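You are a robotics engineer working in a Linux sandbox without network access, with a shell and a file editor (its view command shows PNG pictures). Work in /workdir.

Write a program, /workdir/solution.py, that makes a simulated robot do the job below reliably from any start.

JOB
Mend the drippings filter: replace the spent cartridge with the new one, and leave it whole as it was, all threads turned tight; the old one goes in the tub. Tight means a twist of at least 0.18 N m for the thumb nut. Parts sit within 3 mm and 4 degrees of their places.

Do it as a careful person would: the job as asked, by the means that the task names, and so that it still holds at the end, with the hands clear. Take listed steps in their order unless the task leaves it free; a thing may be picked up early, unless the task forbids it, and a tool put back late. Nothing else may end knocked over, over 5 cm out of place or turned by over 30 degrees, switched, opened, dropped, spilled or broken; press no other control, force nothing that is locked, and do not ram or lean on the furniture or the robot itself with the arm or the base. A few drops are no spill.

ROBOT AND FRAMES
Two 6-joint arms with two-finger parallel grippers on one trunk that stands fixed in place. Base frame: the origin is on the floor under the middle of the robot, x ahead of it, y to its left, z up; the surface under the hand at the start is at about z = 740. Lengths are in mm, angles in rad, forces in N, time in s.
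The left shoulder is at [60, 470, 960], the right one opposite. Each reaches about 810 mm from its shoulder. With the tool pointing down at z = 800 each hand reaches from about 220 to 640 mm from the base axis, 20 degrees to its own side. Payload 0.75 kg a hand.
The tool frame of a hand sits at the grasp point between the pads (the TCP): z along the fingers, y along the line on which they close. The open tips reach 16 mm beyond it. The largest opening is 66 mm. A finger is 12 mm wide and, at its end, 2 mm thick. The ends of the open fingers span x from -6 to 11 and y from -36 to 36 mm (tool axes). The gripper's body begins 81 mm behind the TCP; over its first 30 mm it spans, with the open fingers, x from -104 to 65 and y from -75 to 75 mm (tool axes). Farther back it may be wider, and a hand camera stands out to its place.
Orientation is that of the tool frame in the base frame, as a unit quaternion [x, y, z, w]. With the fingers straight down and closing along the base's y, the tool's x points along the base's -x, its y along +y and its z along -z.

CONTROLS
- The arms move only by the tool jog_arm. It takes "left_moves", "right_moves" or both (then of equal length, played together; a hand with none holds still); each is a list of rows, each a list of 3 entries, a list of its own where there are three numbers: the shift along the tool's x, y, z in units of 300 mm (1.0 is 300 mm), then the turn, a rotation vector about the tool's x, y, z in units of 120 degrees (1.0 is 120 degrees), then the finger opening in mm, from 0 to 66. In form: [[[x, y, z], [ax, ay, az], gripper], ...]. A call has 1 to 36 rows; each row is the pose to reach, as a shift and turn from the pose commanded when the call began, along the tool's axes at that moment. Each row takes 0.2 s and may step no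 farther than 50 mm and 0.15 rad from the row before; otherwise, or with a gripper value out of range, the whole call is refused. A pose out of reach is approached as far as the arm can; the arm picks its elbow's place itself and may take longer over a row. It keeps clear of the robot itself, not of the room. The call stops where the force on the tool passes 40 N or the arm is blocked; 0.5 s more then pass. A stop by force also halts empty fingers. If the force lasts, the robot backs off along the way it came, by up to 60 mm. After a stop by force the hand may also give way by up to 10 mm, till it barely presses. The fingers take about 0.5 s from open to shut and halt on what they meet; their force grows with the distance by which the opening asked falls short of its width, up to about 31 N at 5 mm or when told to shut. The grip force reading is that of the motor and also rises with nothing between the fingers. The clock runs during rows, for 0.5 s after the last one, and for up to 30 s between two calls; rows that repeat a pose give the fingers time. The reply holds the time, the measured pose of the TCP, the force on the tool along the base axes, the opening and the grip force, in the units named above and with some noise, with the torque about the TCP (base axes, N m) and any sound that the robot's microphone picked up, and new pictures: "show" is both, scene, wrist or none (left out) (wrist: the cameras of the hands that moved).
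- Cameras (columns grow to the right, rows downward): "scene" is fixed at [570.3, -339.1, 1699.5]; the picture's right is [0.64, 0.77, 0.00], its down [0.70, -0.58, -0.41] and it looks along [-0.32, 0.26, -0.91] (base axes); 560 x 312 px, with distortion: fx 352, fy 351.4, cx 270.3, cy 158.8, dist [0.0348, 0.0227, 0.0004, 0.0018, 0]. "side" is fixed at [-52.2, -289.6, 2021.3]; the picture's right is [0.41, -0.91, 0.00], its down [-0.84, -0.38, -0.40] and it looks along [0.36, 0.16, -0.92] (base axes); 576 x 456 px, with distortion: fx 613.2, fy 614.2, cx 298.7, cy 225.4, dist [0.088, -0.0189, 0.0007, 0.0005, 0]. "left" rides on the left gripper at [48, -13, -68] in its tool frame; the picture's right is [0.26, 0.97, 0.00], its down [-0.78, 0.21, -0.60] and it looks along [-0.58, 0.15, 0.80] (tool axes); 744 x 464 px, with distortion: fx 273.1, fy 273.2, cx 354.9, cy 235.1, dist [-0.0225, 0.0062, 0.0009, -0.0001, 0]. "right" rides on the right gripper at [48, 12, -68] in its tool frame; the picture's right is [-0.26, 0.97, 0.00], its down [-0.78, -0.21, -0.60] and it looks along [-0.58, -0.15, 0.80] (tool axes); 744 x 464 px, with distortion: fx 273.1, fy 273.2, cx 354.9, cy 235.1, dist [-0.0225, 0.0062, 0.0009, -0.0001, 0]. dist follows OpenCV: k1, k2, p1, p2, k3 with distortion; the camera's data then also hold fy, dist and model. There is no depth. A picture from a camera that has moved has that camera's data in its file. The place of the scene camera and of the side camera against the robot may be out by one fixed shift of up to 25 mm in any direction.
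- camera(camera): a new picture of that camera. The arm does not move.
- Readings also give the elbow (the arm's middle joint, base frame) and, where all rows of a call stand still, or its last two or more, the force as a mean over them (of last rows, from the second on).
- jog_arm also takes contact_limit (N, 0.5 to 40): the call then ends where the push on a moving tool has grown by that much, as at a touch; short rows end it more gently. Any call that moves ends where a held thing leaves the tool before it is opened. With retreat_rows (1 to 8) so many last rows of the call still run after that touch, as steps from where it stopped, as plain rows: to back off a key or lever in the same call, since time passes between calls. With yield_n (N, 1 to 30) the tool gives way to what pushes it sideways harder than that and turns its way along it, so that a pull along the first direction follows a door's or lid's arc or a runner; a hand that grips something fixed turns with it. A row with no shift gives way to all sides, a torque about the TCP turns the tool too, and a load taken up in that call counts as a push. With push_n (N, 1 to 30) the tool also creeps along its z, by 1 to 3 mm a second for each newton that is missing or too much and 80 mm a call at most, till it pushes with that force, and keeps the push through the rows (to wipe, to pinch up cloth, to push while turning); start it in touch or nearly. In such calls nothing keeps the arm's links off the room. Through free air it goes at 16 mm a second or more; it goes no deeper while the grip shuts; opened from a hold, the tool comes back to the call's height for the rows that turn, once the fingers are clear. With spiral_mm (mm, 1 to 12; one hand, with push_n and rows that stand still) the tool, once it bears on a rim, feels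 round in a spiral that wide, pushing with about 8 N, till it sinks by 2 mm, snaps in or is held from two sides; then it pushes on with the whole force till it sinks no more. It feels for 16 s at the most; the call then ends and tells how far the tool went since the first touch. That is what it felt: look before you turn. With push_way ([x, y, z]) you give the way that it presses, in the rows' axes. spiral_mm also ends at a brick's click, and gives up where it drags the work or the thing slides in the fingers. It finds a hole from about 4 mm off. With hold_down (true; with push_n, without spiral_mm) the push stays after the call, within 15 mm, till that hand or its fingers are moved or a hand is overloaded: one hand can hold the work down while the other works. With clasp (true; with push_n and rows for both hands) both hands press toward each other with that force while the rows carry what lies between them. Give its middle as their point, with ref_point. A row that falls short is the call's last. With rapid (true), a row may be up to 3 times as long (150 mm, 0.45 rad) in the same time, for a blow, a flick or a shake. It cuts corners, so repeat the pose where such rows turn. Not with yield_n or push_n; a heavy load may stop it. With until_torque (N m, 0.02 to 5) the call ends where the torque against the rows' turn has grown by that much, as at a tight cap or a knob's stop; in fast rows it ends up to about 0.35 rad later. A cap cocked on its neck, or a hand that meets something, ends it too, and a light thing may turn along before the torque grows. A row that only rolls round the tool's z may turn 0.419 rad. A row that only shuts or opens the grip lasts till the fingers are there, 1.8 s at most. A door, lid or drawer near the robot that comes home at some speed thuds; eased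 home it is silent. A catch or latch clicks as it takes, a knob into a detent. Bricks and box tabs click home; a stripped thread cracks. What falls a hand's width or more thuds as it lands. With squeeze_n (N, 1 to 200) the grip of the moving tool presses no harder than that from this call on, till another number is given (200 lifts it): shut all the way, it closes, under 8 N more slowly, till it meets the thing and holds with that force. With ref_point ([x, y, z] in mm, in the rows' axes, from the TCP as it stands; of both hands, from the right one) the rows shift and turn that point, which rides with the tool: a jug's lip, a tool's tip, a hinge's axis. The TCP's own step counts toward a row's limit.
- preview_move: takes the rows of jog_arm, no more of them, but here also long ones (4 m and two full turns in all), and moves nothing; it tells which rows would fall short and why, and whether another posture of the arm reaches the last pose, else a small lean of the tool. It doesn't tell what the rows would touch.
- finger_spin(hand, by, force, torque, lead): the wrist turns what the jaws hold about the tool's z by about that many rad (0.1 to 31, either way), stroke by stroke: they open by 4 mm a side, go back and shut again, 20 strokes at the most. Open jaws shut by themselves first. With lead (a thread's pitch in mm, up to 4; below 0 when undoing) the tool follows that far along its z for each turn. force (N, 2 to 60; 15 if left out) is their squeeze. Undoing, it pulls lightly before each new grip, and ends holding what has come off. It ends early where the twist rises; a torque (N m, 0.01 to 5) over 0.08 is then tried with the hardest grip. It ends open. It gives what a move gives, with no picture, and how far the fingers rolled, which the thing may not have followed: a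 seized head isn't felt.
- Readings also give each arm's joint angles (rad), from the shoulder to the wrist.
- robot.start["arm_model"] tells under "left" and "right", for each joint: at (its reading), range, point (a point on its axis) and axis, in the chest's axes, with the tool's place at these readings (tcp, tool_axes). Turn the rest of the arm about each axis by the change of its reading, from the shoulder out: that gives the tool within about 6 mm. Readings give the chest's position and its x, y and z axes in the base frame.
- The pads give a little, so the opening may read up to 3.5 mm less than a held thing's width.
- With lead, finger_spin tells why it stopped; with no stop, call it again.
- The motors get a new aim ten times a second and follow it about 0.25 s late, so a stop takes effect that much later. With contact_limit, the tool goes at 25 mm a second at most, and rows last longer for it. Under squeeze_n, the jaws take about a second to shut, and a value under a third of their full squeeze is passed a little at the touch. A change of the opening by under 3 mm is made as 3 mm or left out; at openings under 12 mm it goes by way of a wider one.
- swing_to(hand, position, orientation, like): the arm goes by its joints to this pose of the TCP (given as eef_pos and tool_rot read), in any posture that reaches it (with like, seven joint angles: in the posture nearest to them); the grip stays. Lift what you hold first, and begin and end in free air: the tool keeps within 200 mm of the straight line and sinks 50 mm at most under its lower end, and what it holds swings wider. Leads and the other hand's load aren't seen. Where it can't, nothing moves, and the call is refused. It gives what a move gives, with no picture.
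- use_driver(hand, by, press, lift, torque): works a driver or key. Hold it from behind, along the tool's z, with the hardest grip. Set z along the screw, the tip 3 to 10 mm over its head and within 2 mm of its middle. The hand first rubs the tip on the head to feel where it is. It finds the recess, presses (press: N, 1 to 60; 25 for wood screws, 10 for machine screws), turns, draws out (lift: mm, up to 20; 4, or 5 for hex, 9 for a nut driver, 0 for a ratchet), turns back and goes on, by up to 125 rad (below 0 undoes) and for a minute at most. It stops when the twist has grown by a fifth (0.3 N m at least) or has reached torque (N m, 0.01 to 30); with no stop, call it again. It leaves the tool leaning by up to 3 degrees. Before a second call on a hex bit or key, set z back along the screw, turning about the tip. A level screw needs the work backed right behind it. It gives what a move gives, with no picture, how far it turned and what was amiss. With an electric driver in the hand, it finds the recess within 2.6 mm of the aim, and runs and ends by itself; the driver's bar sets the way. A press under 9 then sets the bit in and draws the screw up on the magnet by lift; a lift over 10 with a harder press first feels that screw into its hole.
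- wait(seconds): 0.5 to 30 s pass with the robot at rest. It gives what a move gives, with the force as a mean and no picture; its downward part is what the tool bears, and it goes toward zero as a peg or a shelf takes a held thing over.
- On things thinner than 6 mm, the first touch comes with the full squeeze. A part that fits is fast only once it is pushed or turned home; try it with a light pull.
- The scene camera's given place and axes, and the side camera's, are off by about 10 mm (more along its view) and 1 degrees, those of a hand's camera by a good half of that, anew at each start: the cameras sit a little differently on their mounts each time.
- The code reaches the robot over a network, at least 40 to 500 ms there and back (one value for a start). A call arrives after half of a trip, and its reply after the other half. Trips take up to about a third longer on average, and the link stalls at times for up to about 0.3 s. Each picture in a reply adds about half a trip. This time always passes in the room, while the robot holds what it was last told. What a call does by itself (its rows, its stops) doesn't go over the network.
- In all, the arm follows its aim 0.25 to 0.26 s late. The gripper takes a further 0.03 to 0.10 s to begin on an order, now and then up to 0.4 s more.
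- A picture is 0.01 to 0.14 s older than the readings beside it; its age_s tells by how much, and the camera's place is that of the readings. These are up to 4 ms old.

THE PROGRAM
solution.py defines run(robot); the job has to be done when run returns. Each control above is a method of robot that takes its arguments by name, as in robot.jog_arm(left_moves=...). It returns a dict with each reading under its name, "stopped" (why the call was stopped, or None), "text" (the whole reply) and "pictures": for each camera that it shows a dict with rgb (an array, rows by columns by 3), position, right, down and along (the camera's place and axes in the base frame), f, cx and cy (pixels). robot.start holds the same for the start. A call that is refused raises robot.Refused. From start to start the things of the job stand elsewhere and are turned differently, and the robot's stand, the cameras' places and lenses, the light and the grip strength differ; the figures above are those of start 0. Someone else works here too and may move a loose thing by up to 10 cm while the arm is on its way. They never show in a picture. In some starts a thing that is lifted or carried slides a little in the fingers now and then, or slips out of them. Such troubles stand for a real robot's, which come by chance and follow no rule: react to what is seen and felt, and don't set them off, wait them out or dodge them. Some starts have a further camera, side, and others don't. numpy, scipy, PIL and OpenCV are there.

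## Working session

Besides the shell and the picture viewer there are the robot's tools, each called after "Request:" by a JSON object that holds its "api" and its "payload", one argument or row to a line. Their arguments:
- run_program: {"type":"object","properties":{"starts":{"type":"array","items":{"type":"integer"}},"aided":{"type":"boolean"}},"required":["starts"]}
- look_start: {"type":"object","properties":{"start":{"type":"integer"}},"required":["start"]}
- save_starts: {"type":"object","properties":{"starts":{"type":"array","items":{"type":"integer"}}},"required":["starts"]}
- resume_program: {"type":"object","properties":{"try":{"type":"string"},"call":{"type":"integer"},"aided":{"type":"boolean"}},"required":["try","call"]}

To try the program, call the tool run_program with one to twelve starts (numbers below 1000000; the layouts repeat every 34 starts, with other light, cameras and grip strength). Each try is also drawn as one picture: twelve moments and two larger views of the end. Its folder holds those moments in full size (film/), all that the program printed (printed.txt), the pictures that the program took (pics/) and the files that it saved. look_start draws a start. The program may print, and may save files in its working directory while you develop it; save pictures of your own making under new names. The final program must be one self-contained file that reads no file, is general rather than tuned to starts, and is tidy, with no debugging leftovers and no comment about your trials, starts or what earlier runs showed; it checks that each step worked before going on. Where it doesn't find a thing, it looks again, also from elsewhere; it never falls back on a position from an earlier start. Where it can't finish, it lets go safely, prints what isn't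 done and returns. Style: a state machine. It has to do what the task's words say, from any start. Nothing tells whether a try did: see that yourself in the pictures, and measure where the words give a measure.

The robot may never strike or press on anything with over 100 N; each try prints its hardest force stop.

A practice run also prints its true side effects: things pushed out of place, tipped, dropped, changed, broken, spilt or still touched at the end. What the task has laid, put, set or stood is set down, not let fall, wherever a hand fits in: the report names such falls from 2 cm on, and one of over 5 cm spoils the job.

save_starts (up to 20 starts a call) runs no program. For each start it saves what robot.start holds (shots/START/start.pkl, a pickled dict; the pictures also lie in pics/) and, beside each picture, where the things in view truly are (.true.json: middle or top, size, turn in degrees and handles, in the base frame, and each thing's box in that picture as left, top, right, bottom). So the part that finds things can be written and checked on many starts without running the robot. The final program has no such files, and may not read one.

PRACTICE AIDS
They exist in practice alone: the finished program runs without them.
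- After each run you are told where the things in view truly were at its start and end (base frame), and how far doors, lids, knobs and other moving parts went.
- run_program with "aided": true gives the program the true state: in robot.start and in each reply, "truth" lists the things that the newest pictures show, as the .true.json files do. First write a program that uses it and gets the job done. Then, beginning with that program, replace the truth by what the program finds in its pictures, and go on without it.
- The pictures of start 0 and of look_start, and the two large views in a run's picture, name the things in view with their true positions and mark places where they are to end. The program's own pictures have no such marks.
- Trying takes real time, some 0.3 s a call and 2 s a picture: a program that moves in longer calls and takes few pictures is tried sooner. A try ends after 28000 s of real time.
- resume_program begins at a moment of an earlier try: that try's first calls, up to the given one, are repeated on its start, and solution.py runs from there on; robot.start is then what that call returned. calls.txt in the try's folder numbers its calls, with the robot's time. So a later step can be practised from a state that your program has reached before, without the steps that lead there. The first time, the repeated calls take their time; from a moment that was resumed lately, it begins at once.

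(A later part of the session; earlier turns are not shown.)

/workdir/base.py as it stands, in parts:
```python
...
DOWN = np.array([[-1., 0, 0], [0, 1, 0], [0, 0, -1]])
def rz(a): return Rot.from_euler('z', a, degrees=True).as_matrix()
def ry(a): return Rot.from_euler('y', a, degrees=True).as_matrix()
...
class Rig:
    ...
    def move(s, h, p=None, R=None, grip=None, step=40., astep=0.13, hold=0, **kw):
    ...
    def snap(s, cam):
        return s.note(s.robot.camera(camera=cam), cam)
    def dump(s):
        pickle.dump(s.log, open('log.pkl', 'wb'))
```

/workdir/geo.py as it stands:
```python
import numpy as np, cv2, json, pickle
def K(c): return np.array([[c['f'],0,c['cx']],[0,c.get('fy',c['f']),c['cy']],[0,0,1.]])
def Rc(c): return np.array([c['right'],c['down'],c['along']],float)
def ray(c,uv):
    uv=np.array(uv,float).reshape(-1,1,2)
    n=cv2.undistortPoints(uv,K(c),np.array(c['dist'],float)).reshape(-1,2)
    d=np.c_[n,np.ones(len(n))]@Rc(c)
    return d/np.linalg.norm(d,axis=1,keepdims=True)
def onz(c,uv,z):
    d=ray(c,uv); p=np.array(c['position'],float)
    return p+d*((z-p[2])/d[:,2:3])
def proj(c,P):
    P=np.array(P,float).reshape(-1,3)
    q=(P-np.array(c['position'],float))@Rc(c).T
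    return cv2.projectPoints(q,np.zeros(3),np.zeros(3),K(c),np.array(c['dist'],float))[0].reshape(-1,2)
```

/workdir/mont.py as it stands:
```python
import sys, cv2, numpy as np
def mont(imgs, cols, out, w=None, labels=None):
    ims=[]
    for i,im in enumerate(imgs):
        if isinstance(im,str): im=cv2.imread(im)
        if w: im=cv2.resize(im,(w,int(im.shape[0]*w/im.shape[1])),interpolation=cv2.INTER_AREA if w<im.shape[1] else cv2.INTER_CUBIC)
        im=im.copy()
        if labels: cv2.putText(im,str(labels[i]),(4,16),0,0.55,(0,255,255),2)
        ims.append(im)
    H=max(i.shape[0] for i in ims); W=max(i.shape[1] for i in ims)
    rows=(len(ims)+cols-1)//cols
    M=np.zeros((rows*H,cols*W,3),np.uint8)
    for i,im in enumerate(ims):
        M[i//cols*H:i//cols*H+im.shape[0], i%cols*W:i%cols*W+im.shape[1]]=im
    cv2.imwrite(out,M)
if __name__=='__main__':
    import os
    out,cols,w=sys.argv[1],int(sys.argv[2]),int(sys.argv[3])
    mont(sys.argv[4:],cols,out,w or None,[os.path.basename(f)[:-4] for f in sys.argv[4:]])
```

View /workdir/tmp/a.png

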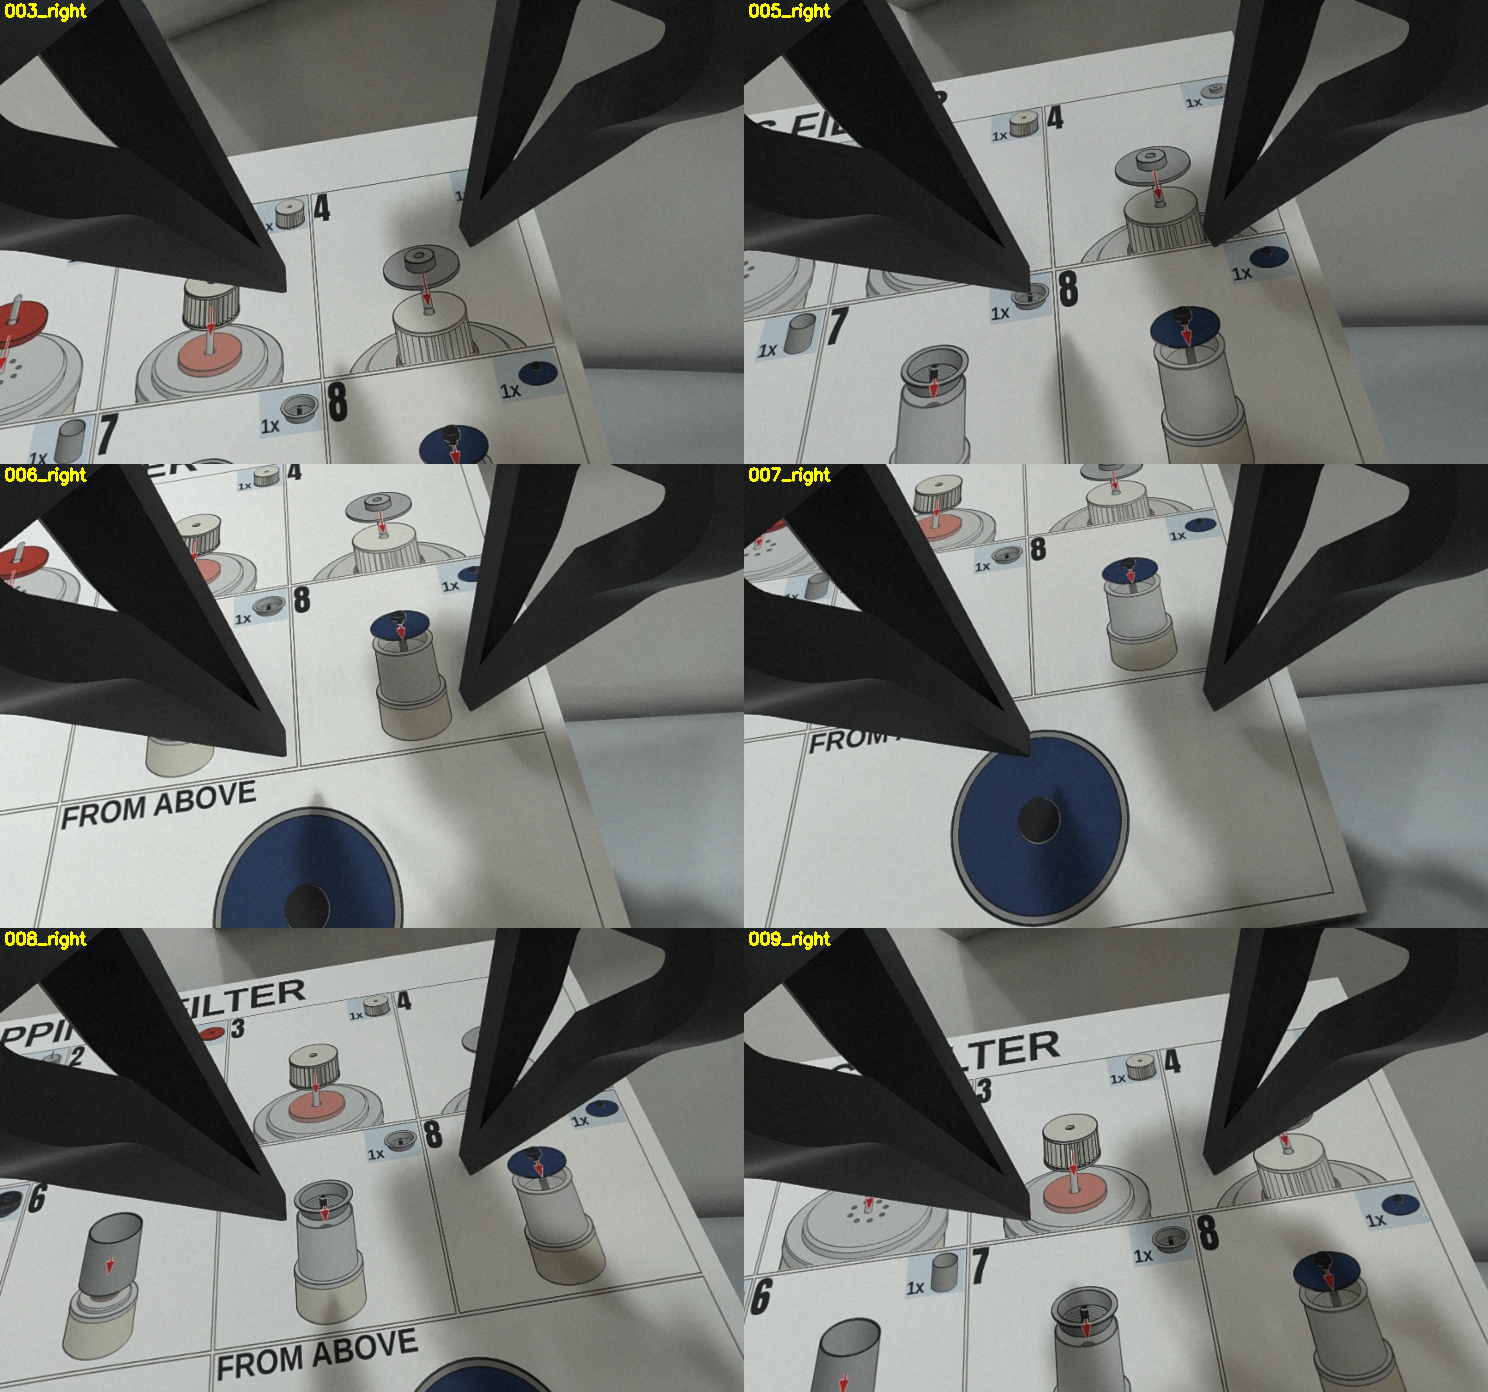

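View /workdir/tmp/b.png

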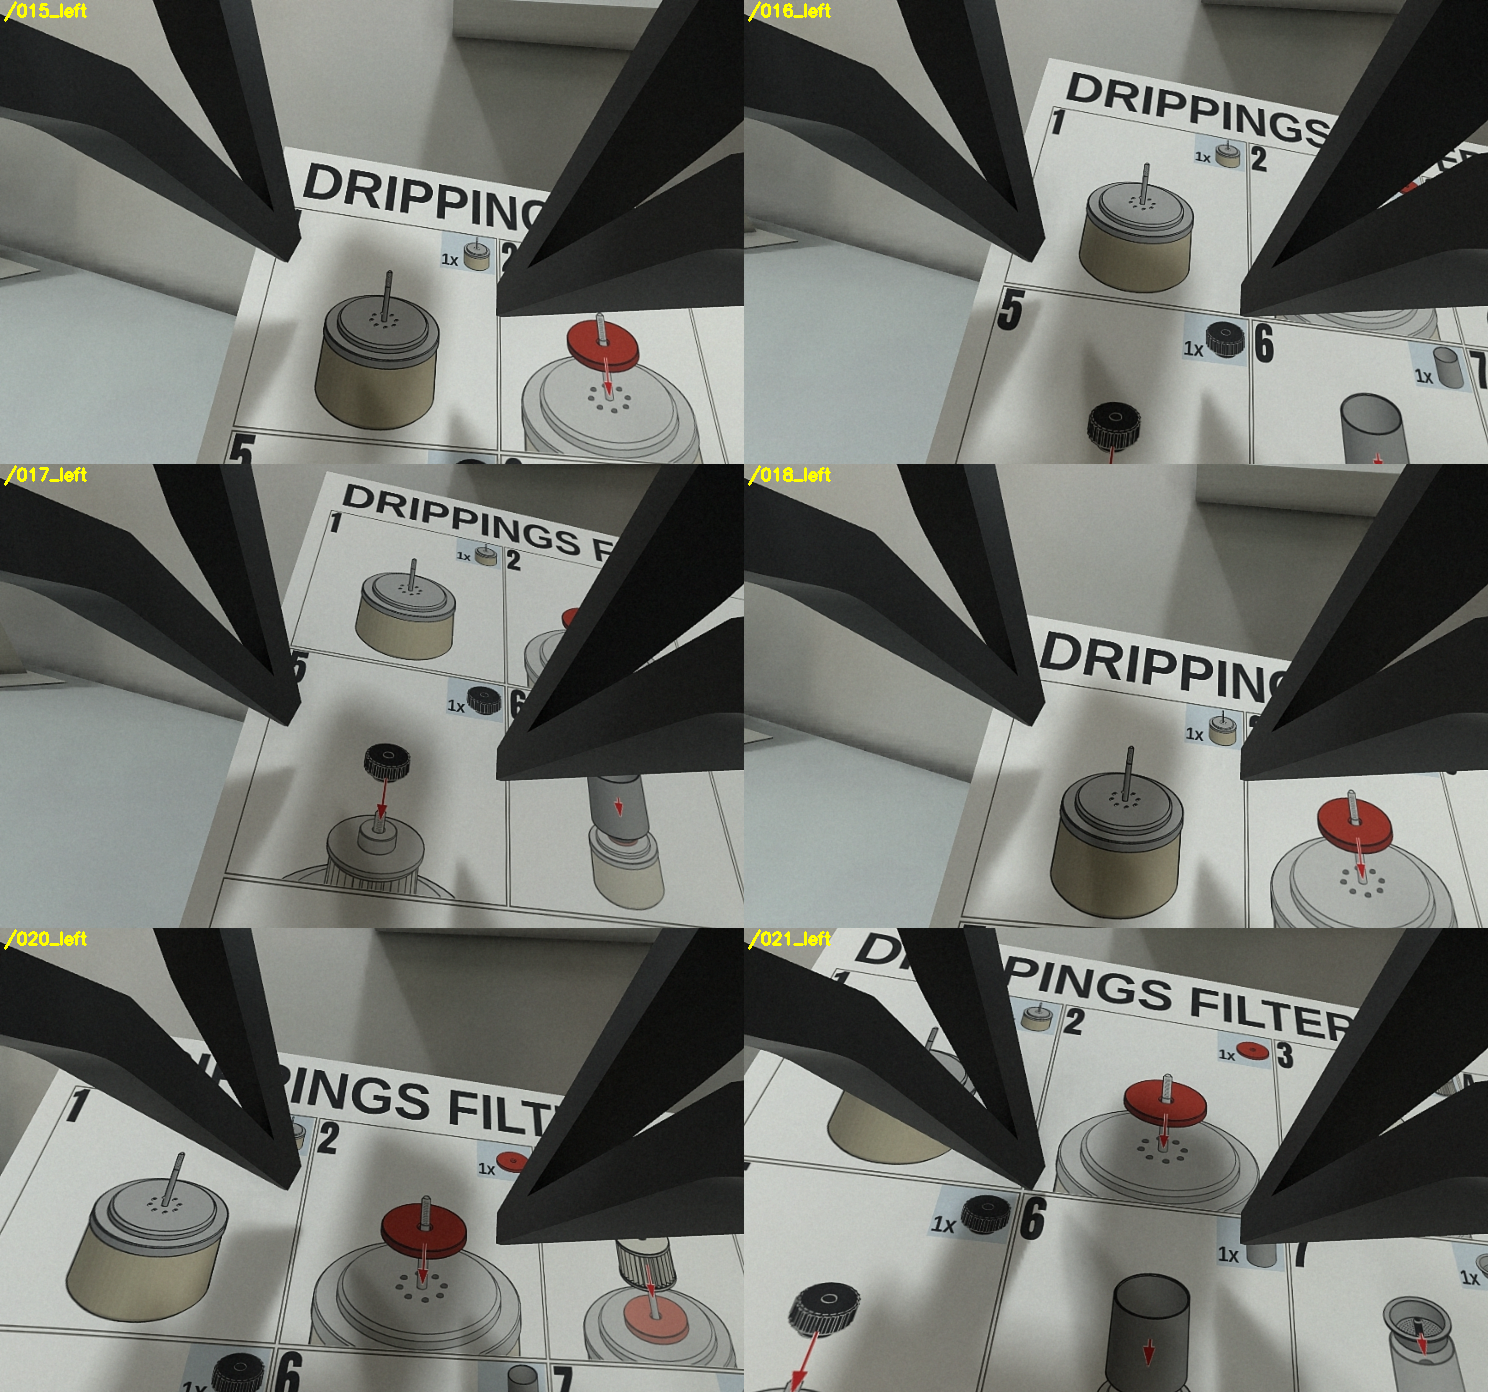

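View /workdir/tmp/c.png

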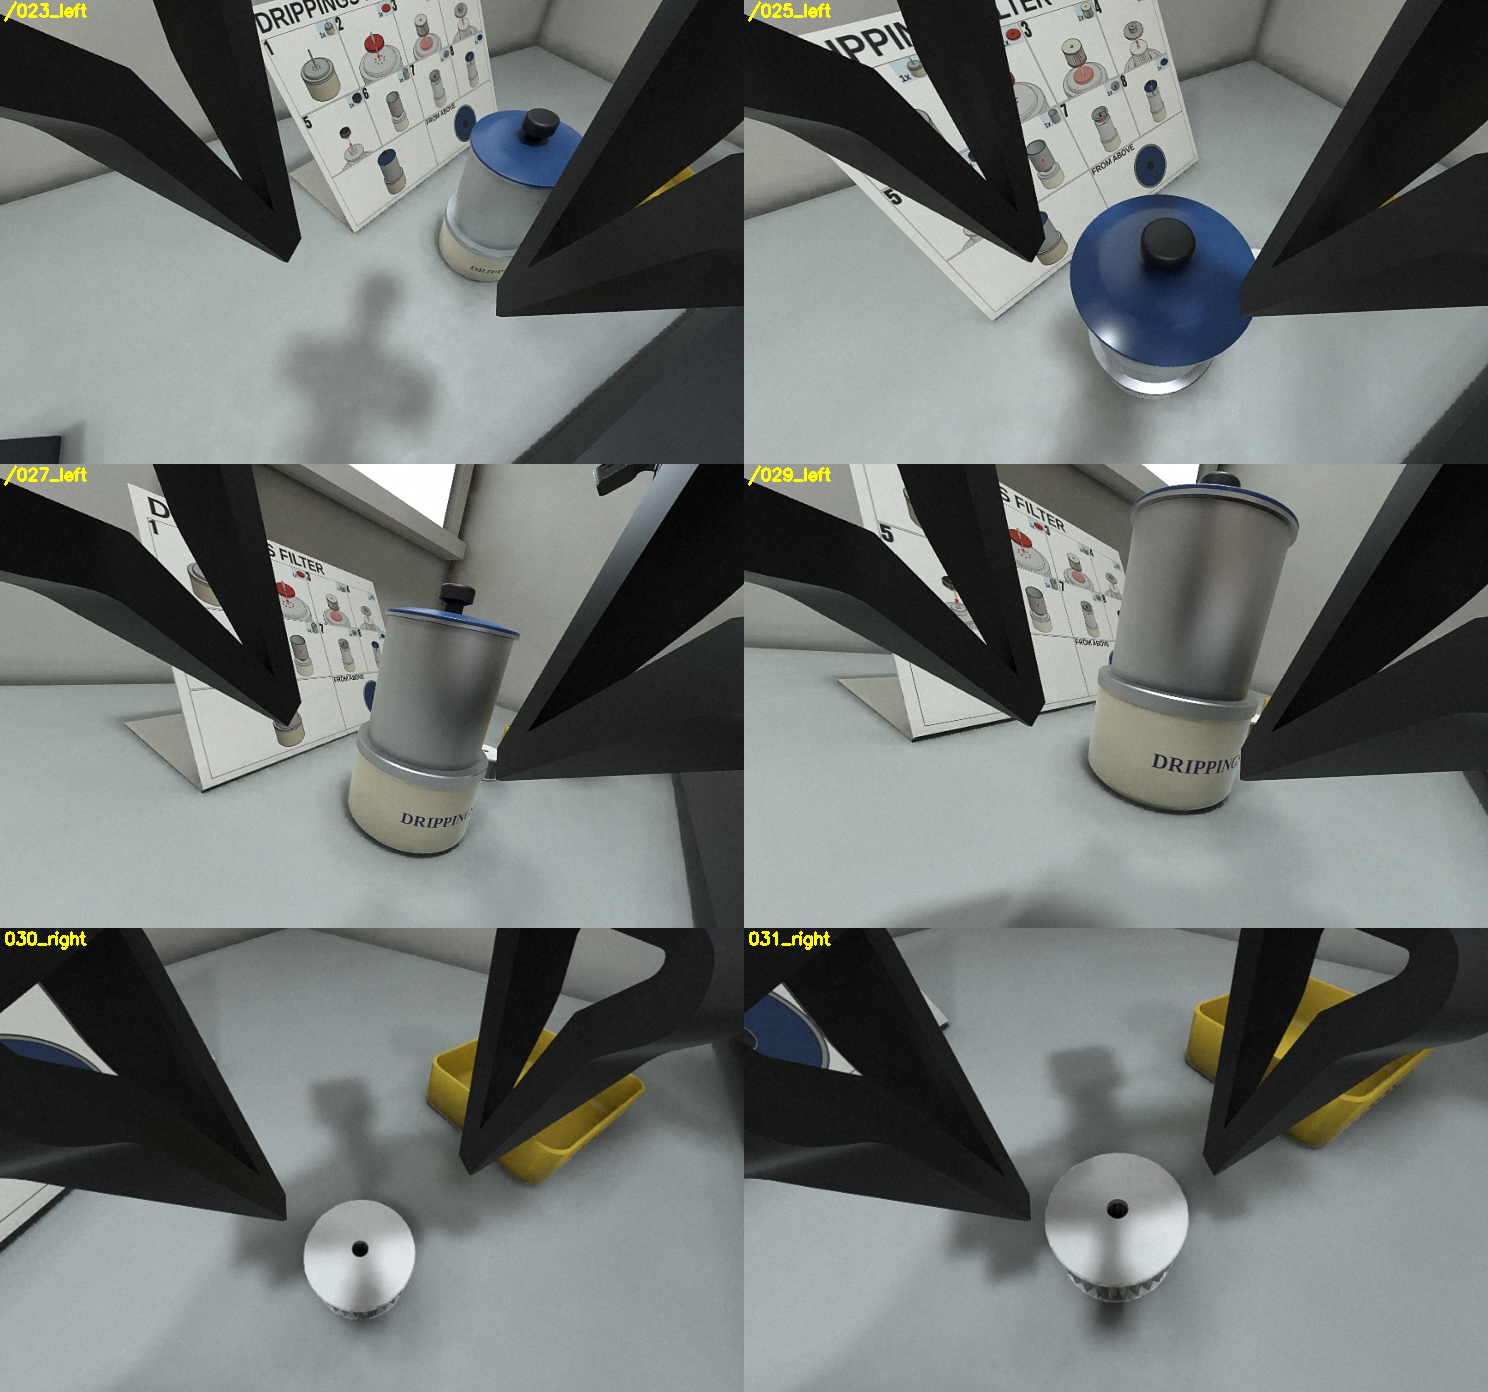

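```bash
cd /workdir; python3 -c "
from mont import *
from geo import *
from scipy.spatial.transform import Rotation as Rot
ims=[]
for s in range(34):
    st=pickle.load(open(f'shots/{s}/start.pkl','rb'))
    for h in ('left','right'):
        c=st['pictures'][h]
        R=Rot.from_quat(st[h+'_tool_rot']).as_matrix(); p=np.array(st[h+'_eef_pos'])
        if s<4: print(s,h,np.round(R.T@(c['position']-p),1),np.round(Rc(c)@R,3).tolist(),c['f'],c['fy'],c['cx'],c['cy'],c['dist'])
    if s<12:
        im=st['pictures']['left']['rgb'][:,:,::-1]
        ims.append(np.clip(255*(im/255.)**0.6,0,255).astype(np.uint8))
mont(ims,3,'tmp/a.png',560,list(range(12)))
"
```

```text
0 left [ 46.6 -11.9 -67.4] [[0.256, 0.967, -0.001], [-0.776, 0.205, -0.597], [-0.577, 0.154, 0.802]] 273.1 273.2 354.9 235.1 [-0.0225  0.0062  0.0009 -0.0001  0.    ]
0 right [ 47.9  12.4 -67.7] [[-0.258, 0.966, -0.0], [-0.775, -0.207, -0.597], [-0.576, -0.154, 0.803]] 273.1 273.2 354.9 235.1 [-0.0225  0.0062  0.0009 -0.0001  0.    ]
1 left [ 47.  -11.8 -67.9] [[0.257, 0.966, 0.003], [-0.775, 0.208, -0.597], [-0.578, 0.151, 0.802]] 273.1 273.2 354.9 235.1 [-0.0225  0.0062  0.0009 -0.0001  0.    ]
1 right [ 47.8  12.5 -67.6] [[-0.256, 0.967, 0.001], [-0.775, -0.204, -0.598], [-0.578, -0.154, 0.801]] 273.1 273.2 354.9 235.1 [-0.0225  0.0062  0.0009 -0.0001  0.    ]
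2 left [ 48.6 -13.  -67.9] [[0.257, 0.967, -0.001], [-0.776, 0.206, -0.596], [-0.576, 0.154, 0.803]] 273.1 273.2 354.9 235.1 [-0.0225  0.0062  0.0009 -0.0001  0.    ]
2 right [ 47.2  13.2 -67.7] [[-0.256, 0.967, 0.002], [-0.776, -0.205, -0.597], [-0.577, -0.155, 0.802]] 273.1 273.2 354.9 235.1 [-0.0225  0.0062  0.0009 -0.0001  0.    ]
3 left [ 48.5 -12.2 -67.9] [[0.257, 0.966, 0.001], [-0.775, 0.207, -0.598], [-0.578, 0.152, 0.802]] 273.1 273.2 354.9 235.1 [-0.0225  0.0062  0.0009 -0.0001  0.    ]
3 right [ 47.2  12.4 -67.8] [[-0.256, 0.967, -0.002], [-0.775, -0.206, -0.597], [-0.578, -0.152, 0.802]] 273.1 273.2 354.9 235.1 [-0.0225  0.0062  0.0009 -0.0001  0.    ]
```

View /workdir/tmp/a.png

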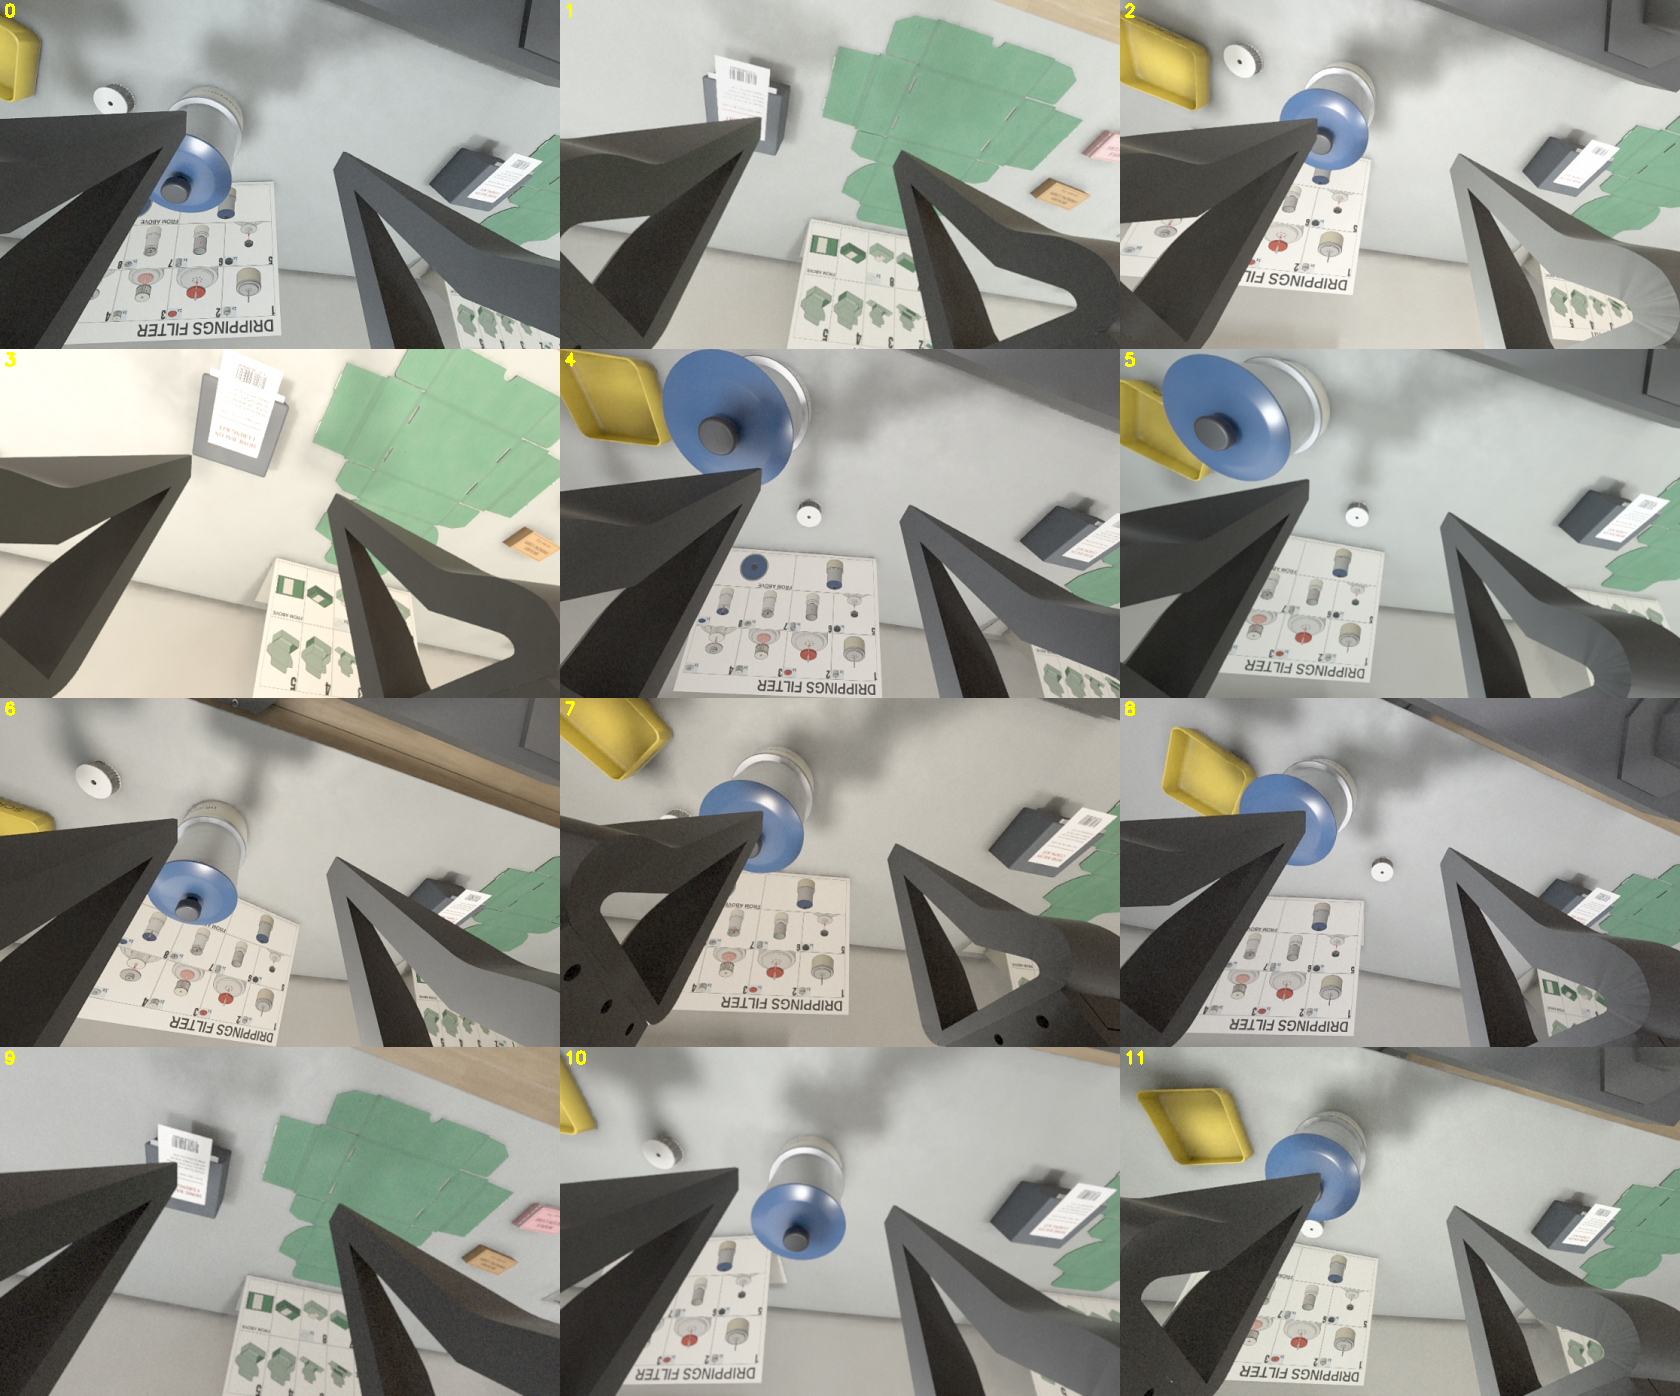

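```bash
cd /workdir; cat > ex.py <<'E'
def run(robot):
    g = Rig(robot)
    T = {t['name']: t for t in robot.start['truth']}
    c = np.array(T['drippings crock']['centre'])
    for h, sg in (('left', 1), ('right', -1)):
        g.move(h, [300, sg * 330, 1073], DOWN)
    for h, sg in (('left', 1), ('right', -1)):
        g.move(h, [300, sg * 330, 1073], DOWN)
        g.move(h, [330, sg * 330, 860], rz(-sg * 20) @ ry(10) @ DOWN)
        for o in (66, 44, 22, 0):
            g.move(h, grip=o, hold=4); g.snap(h)
        g.move(h, [300, sg * 330, 1073], DOWN, grip=66)
    g.dump()
E
cat base.py ex.py > solution.py
```

```text
(no output)
```

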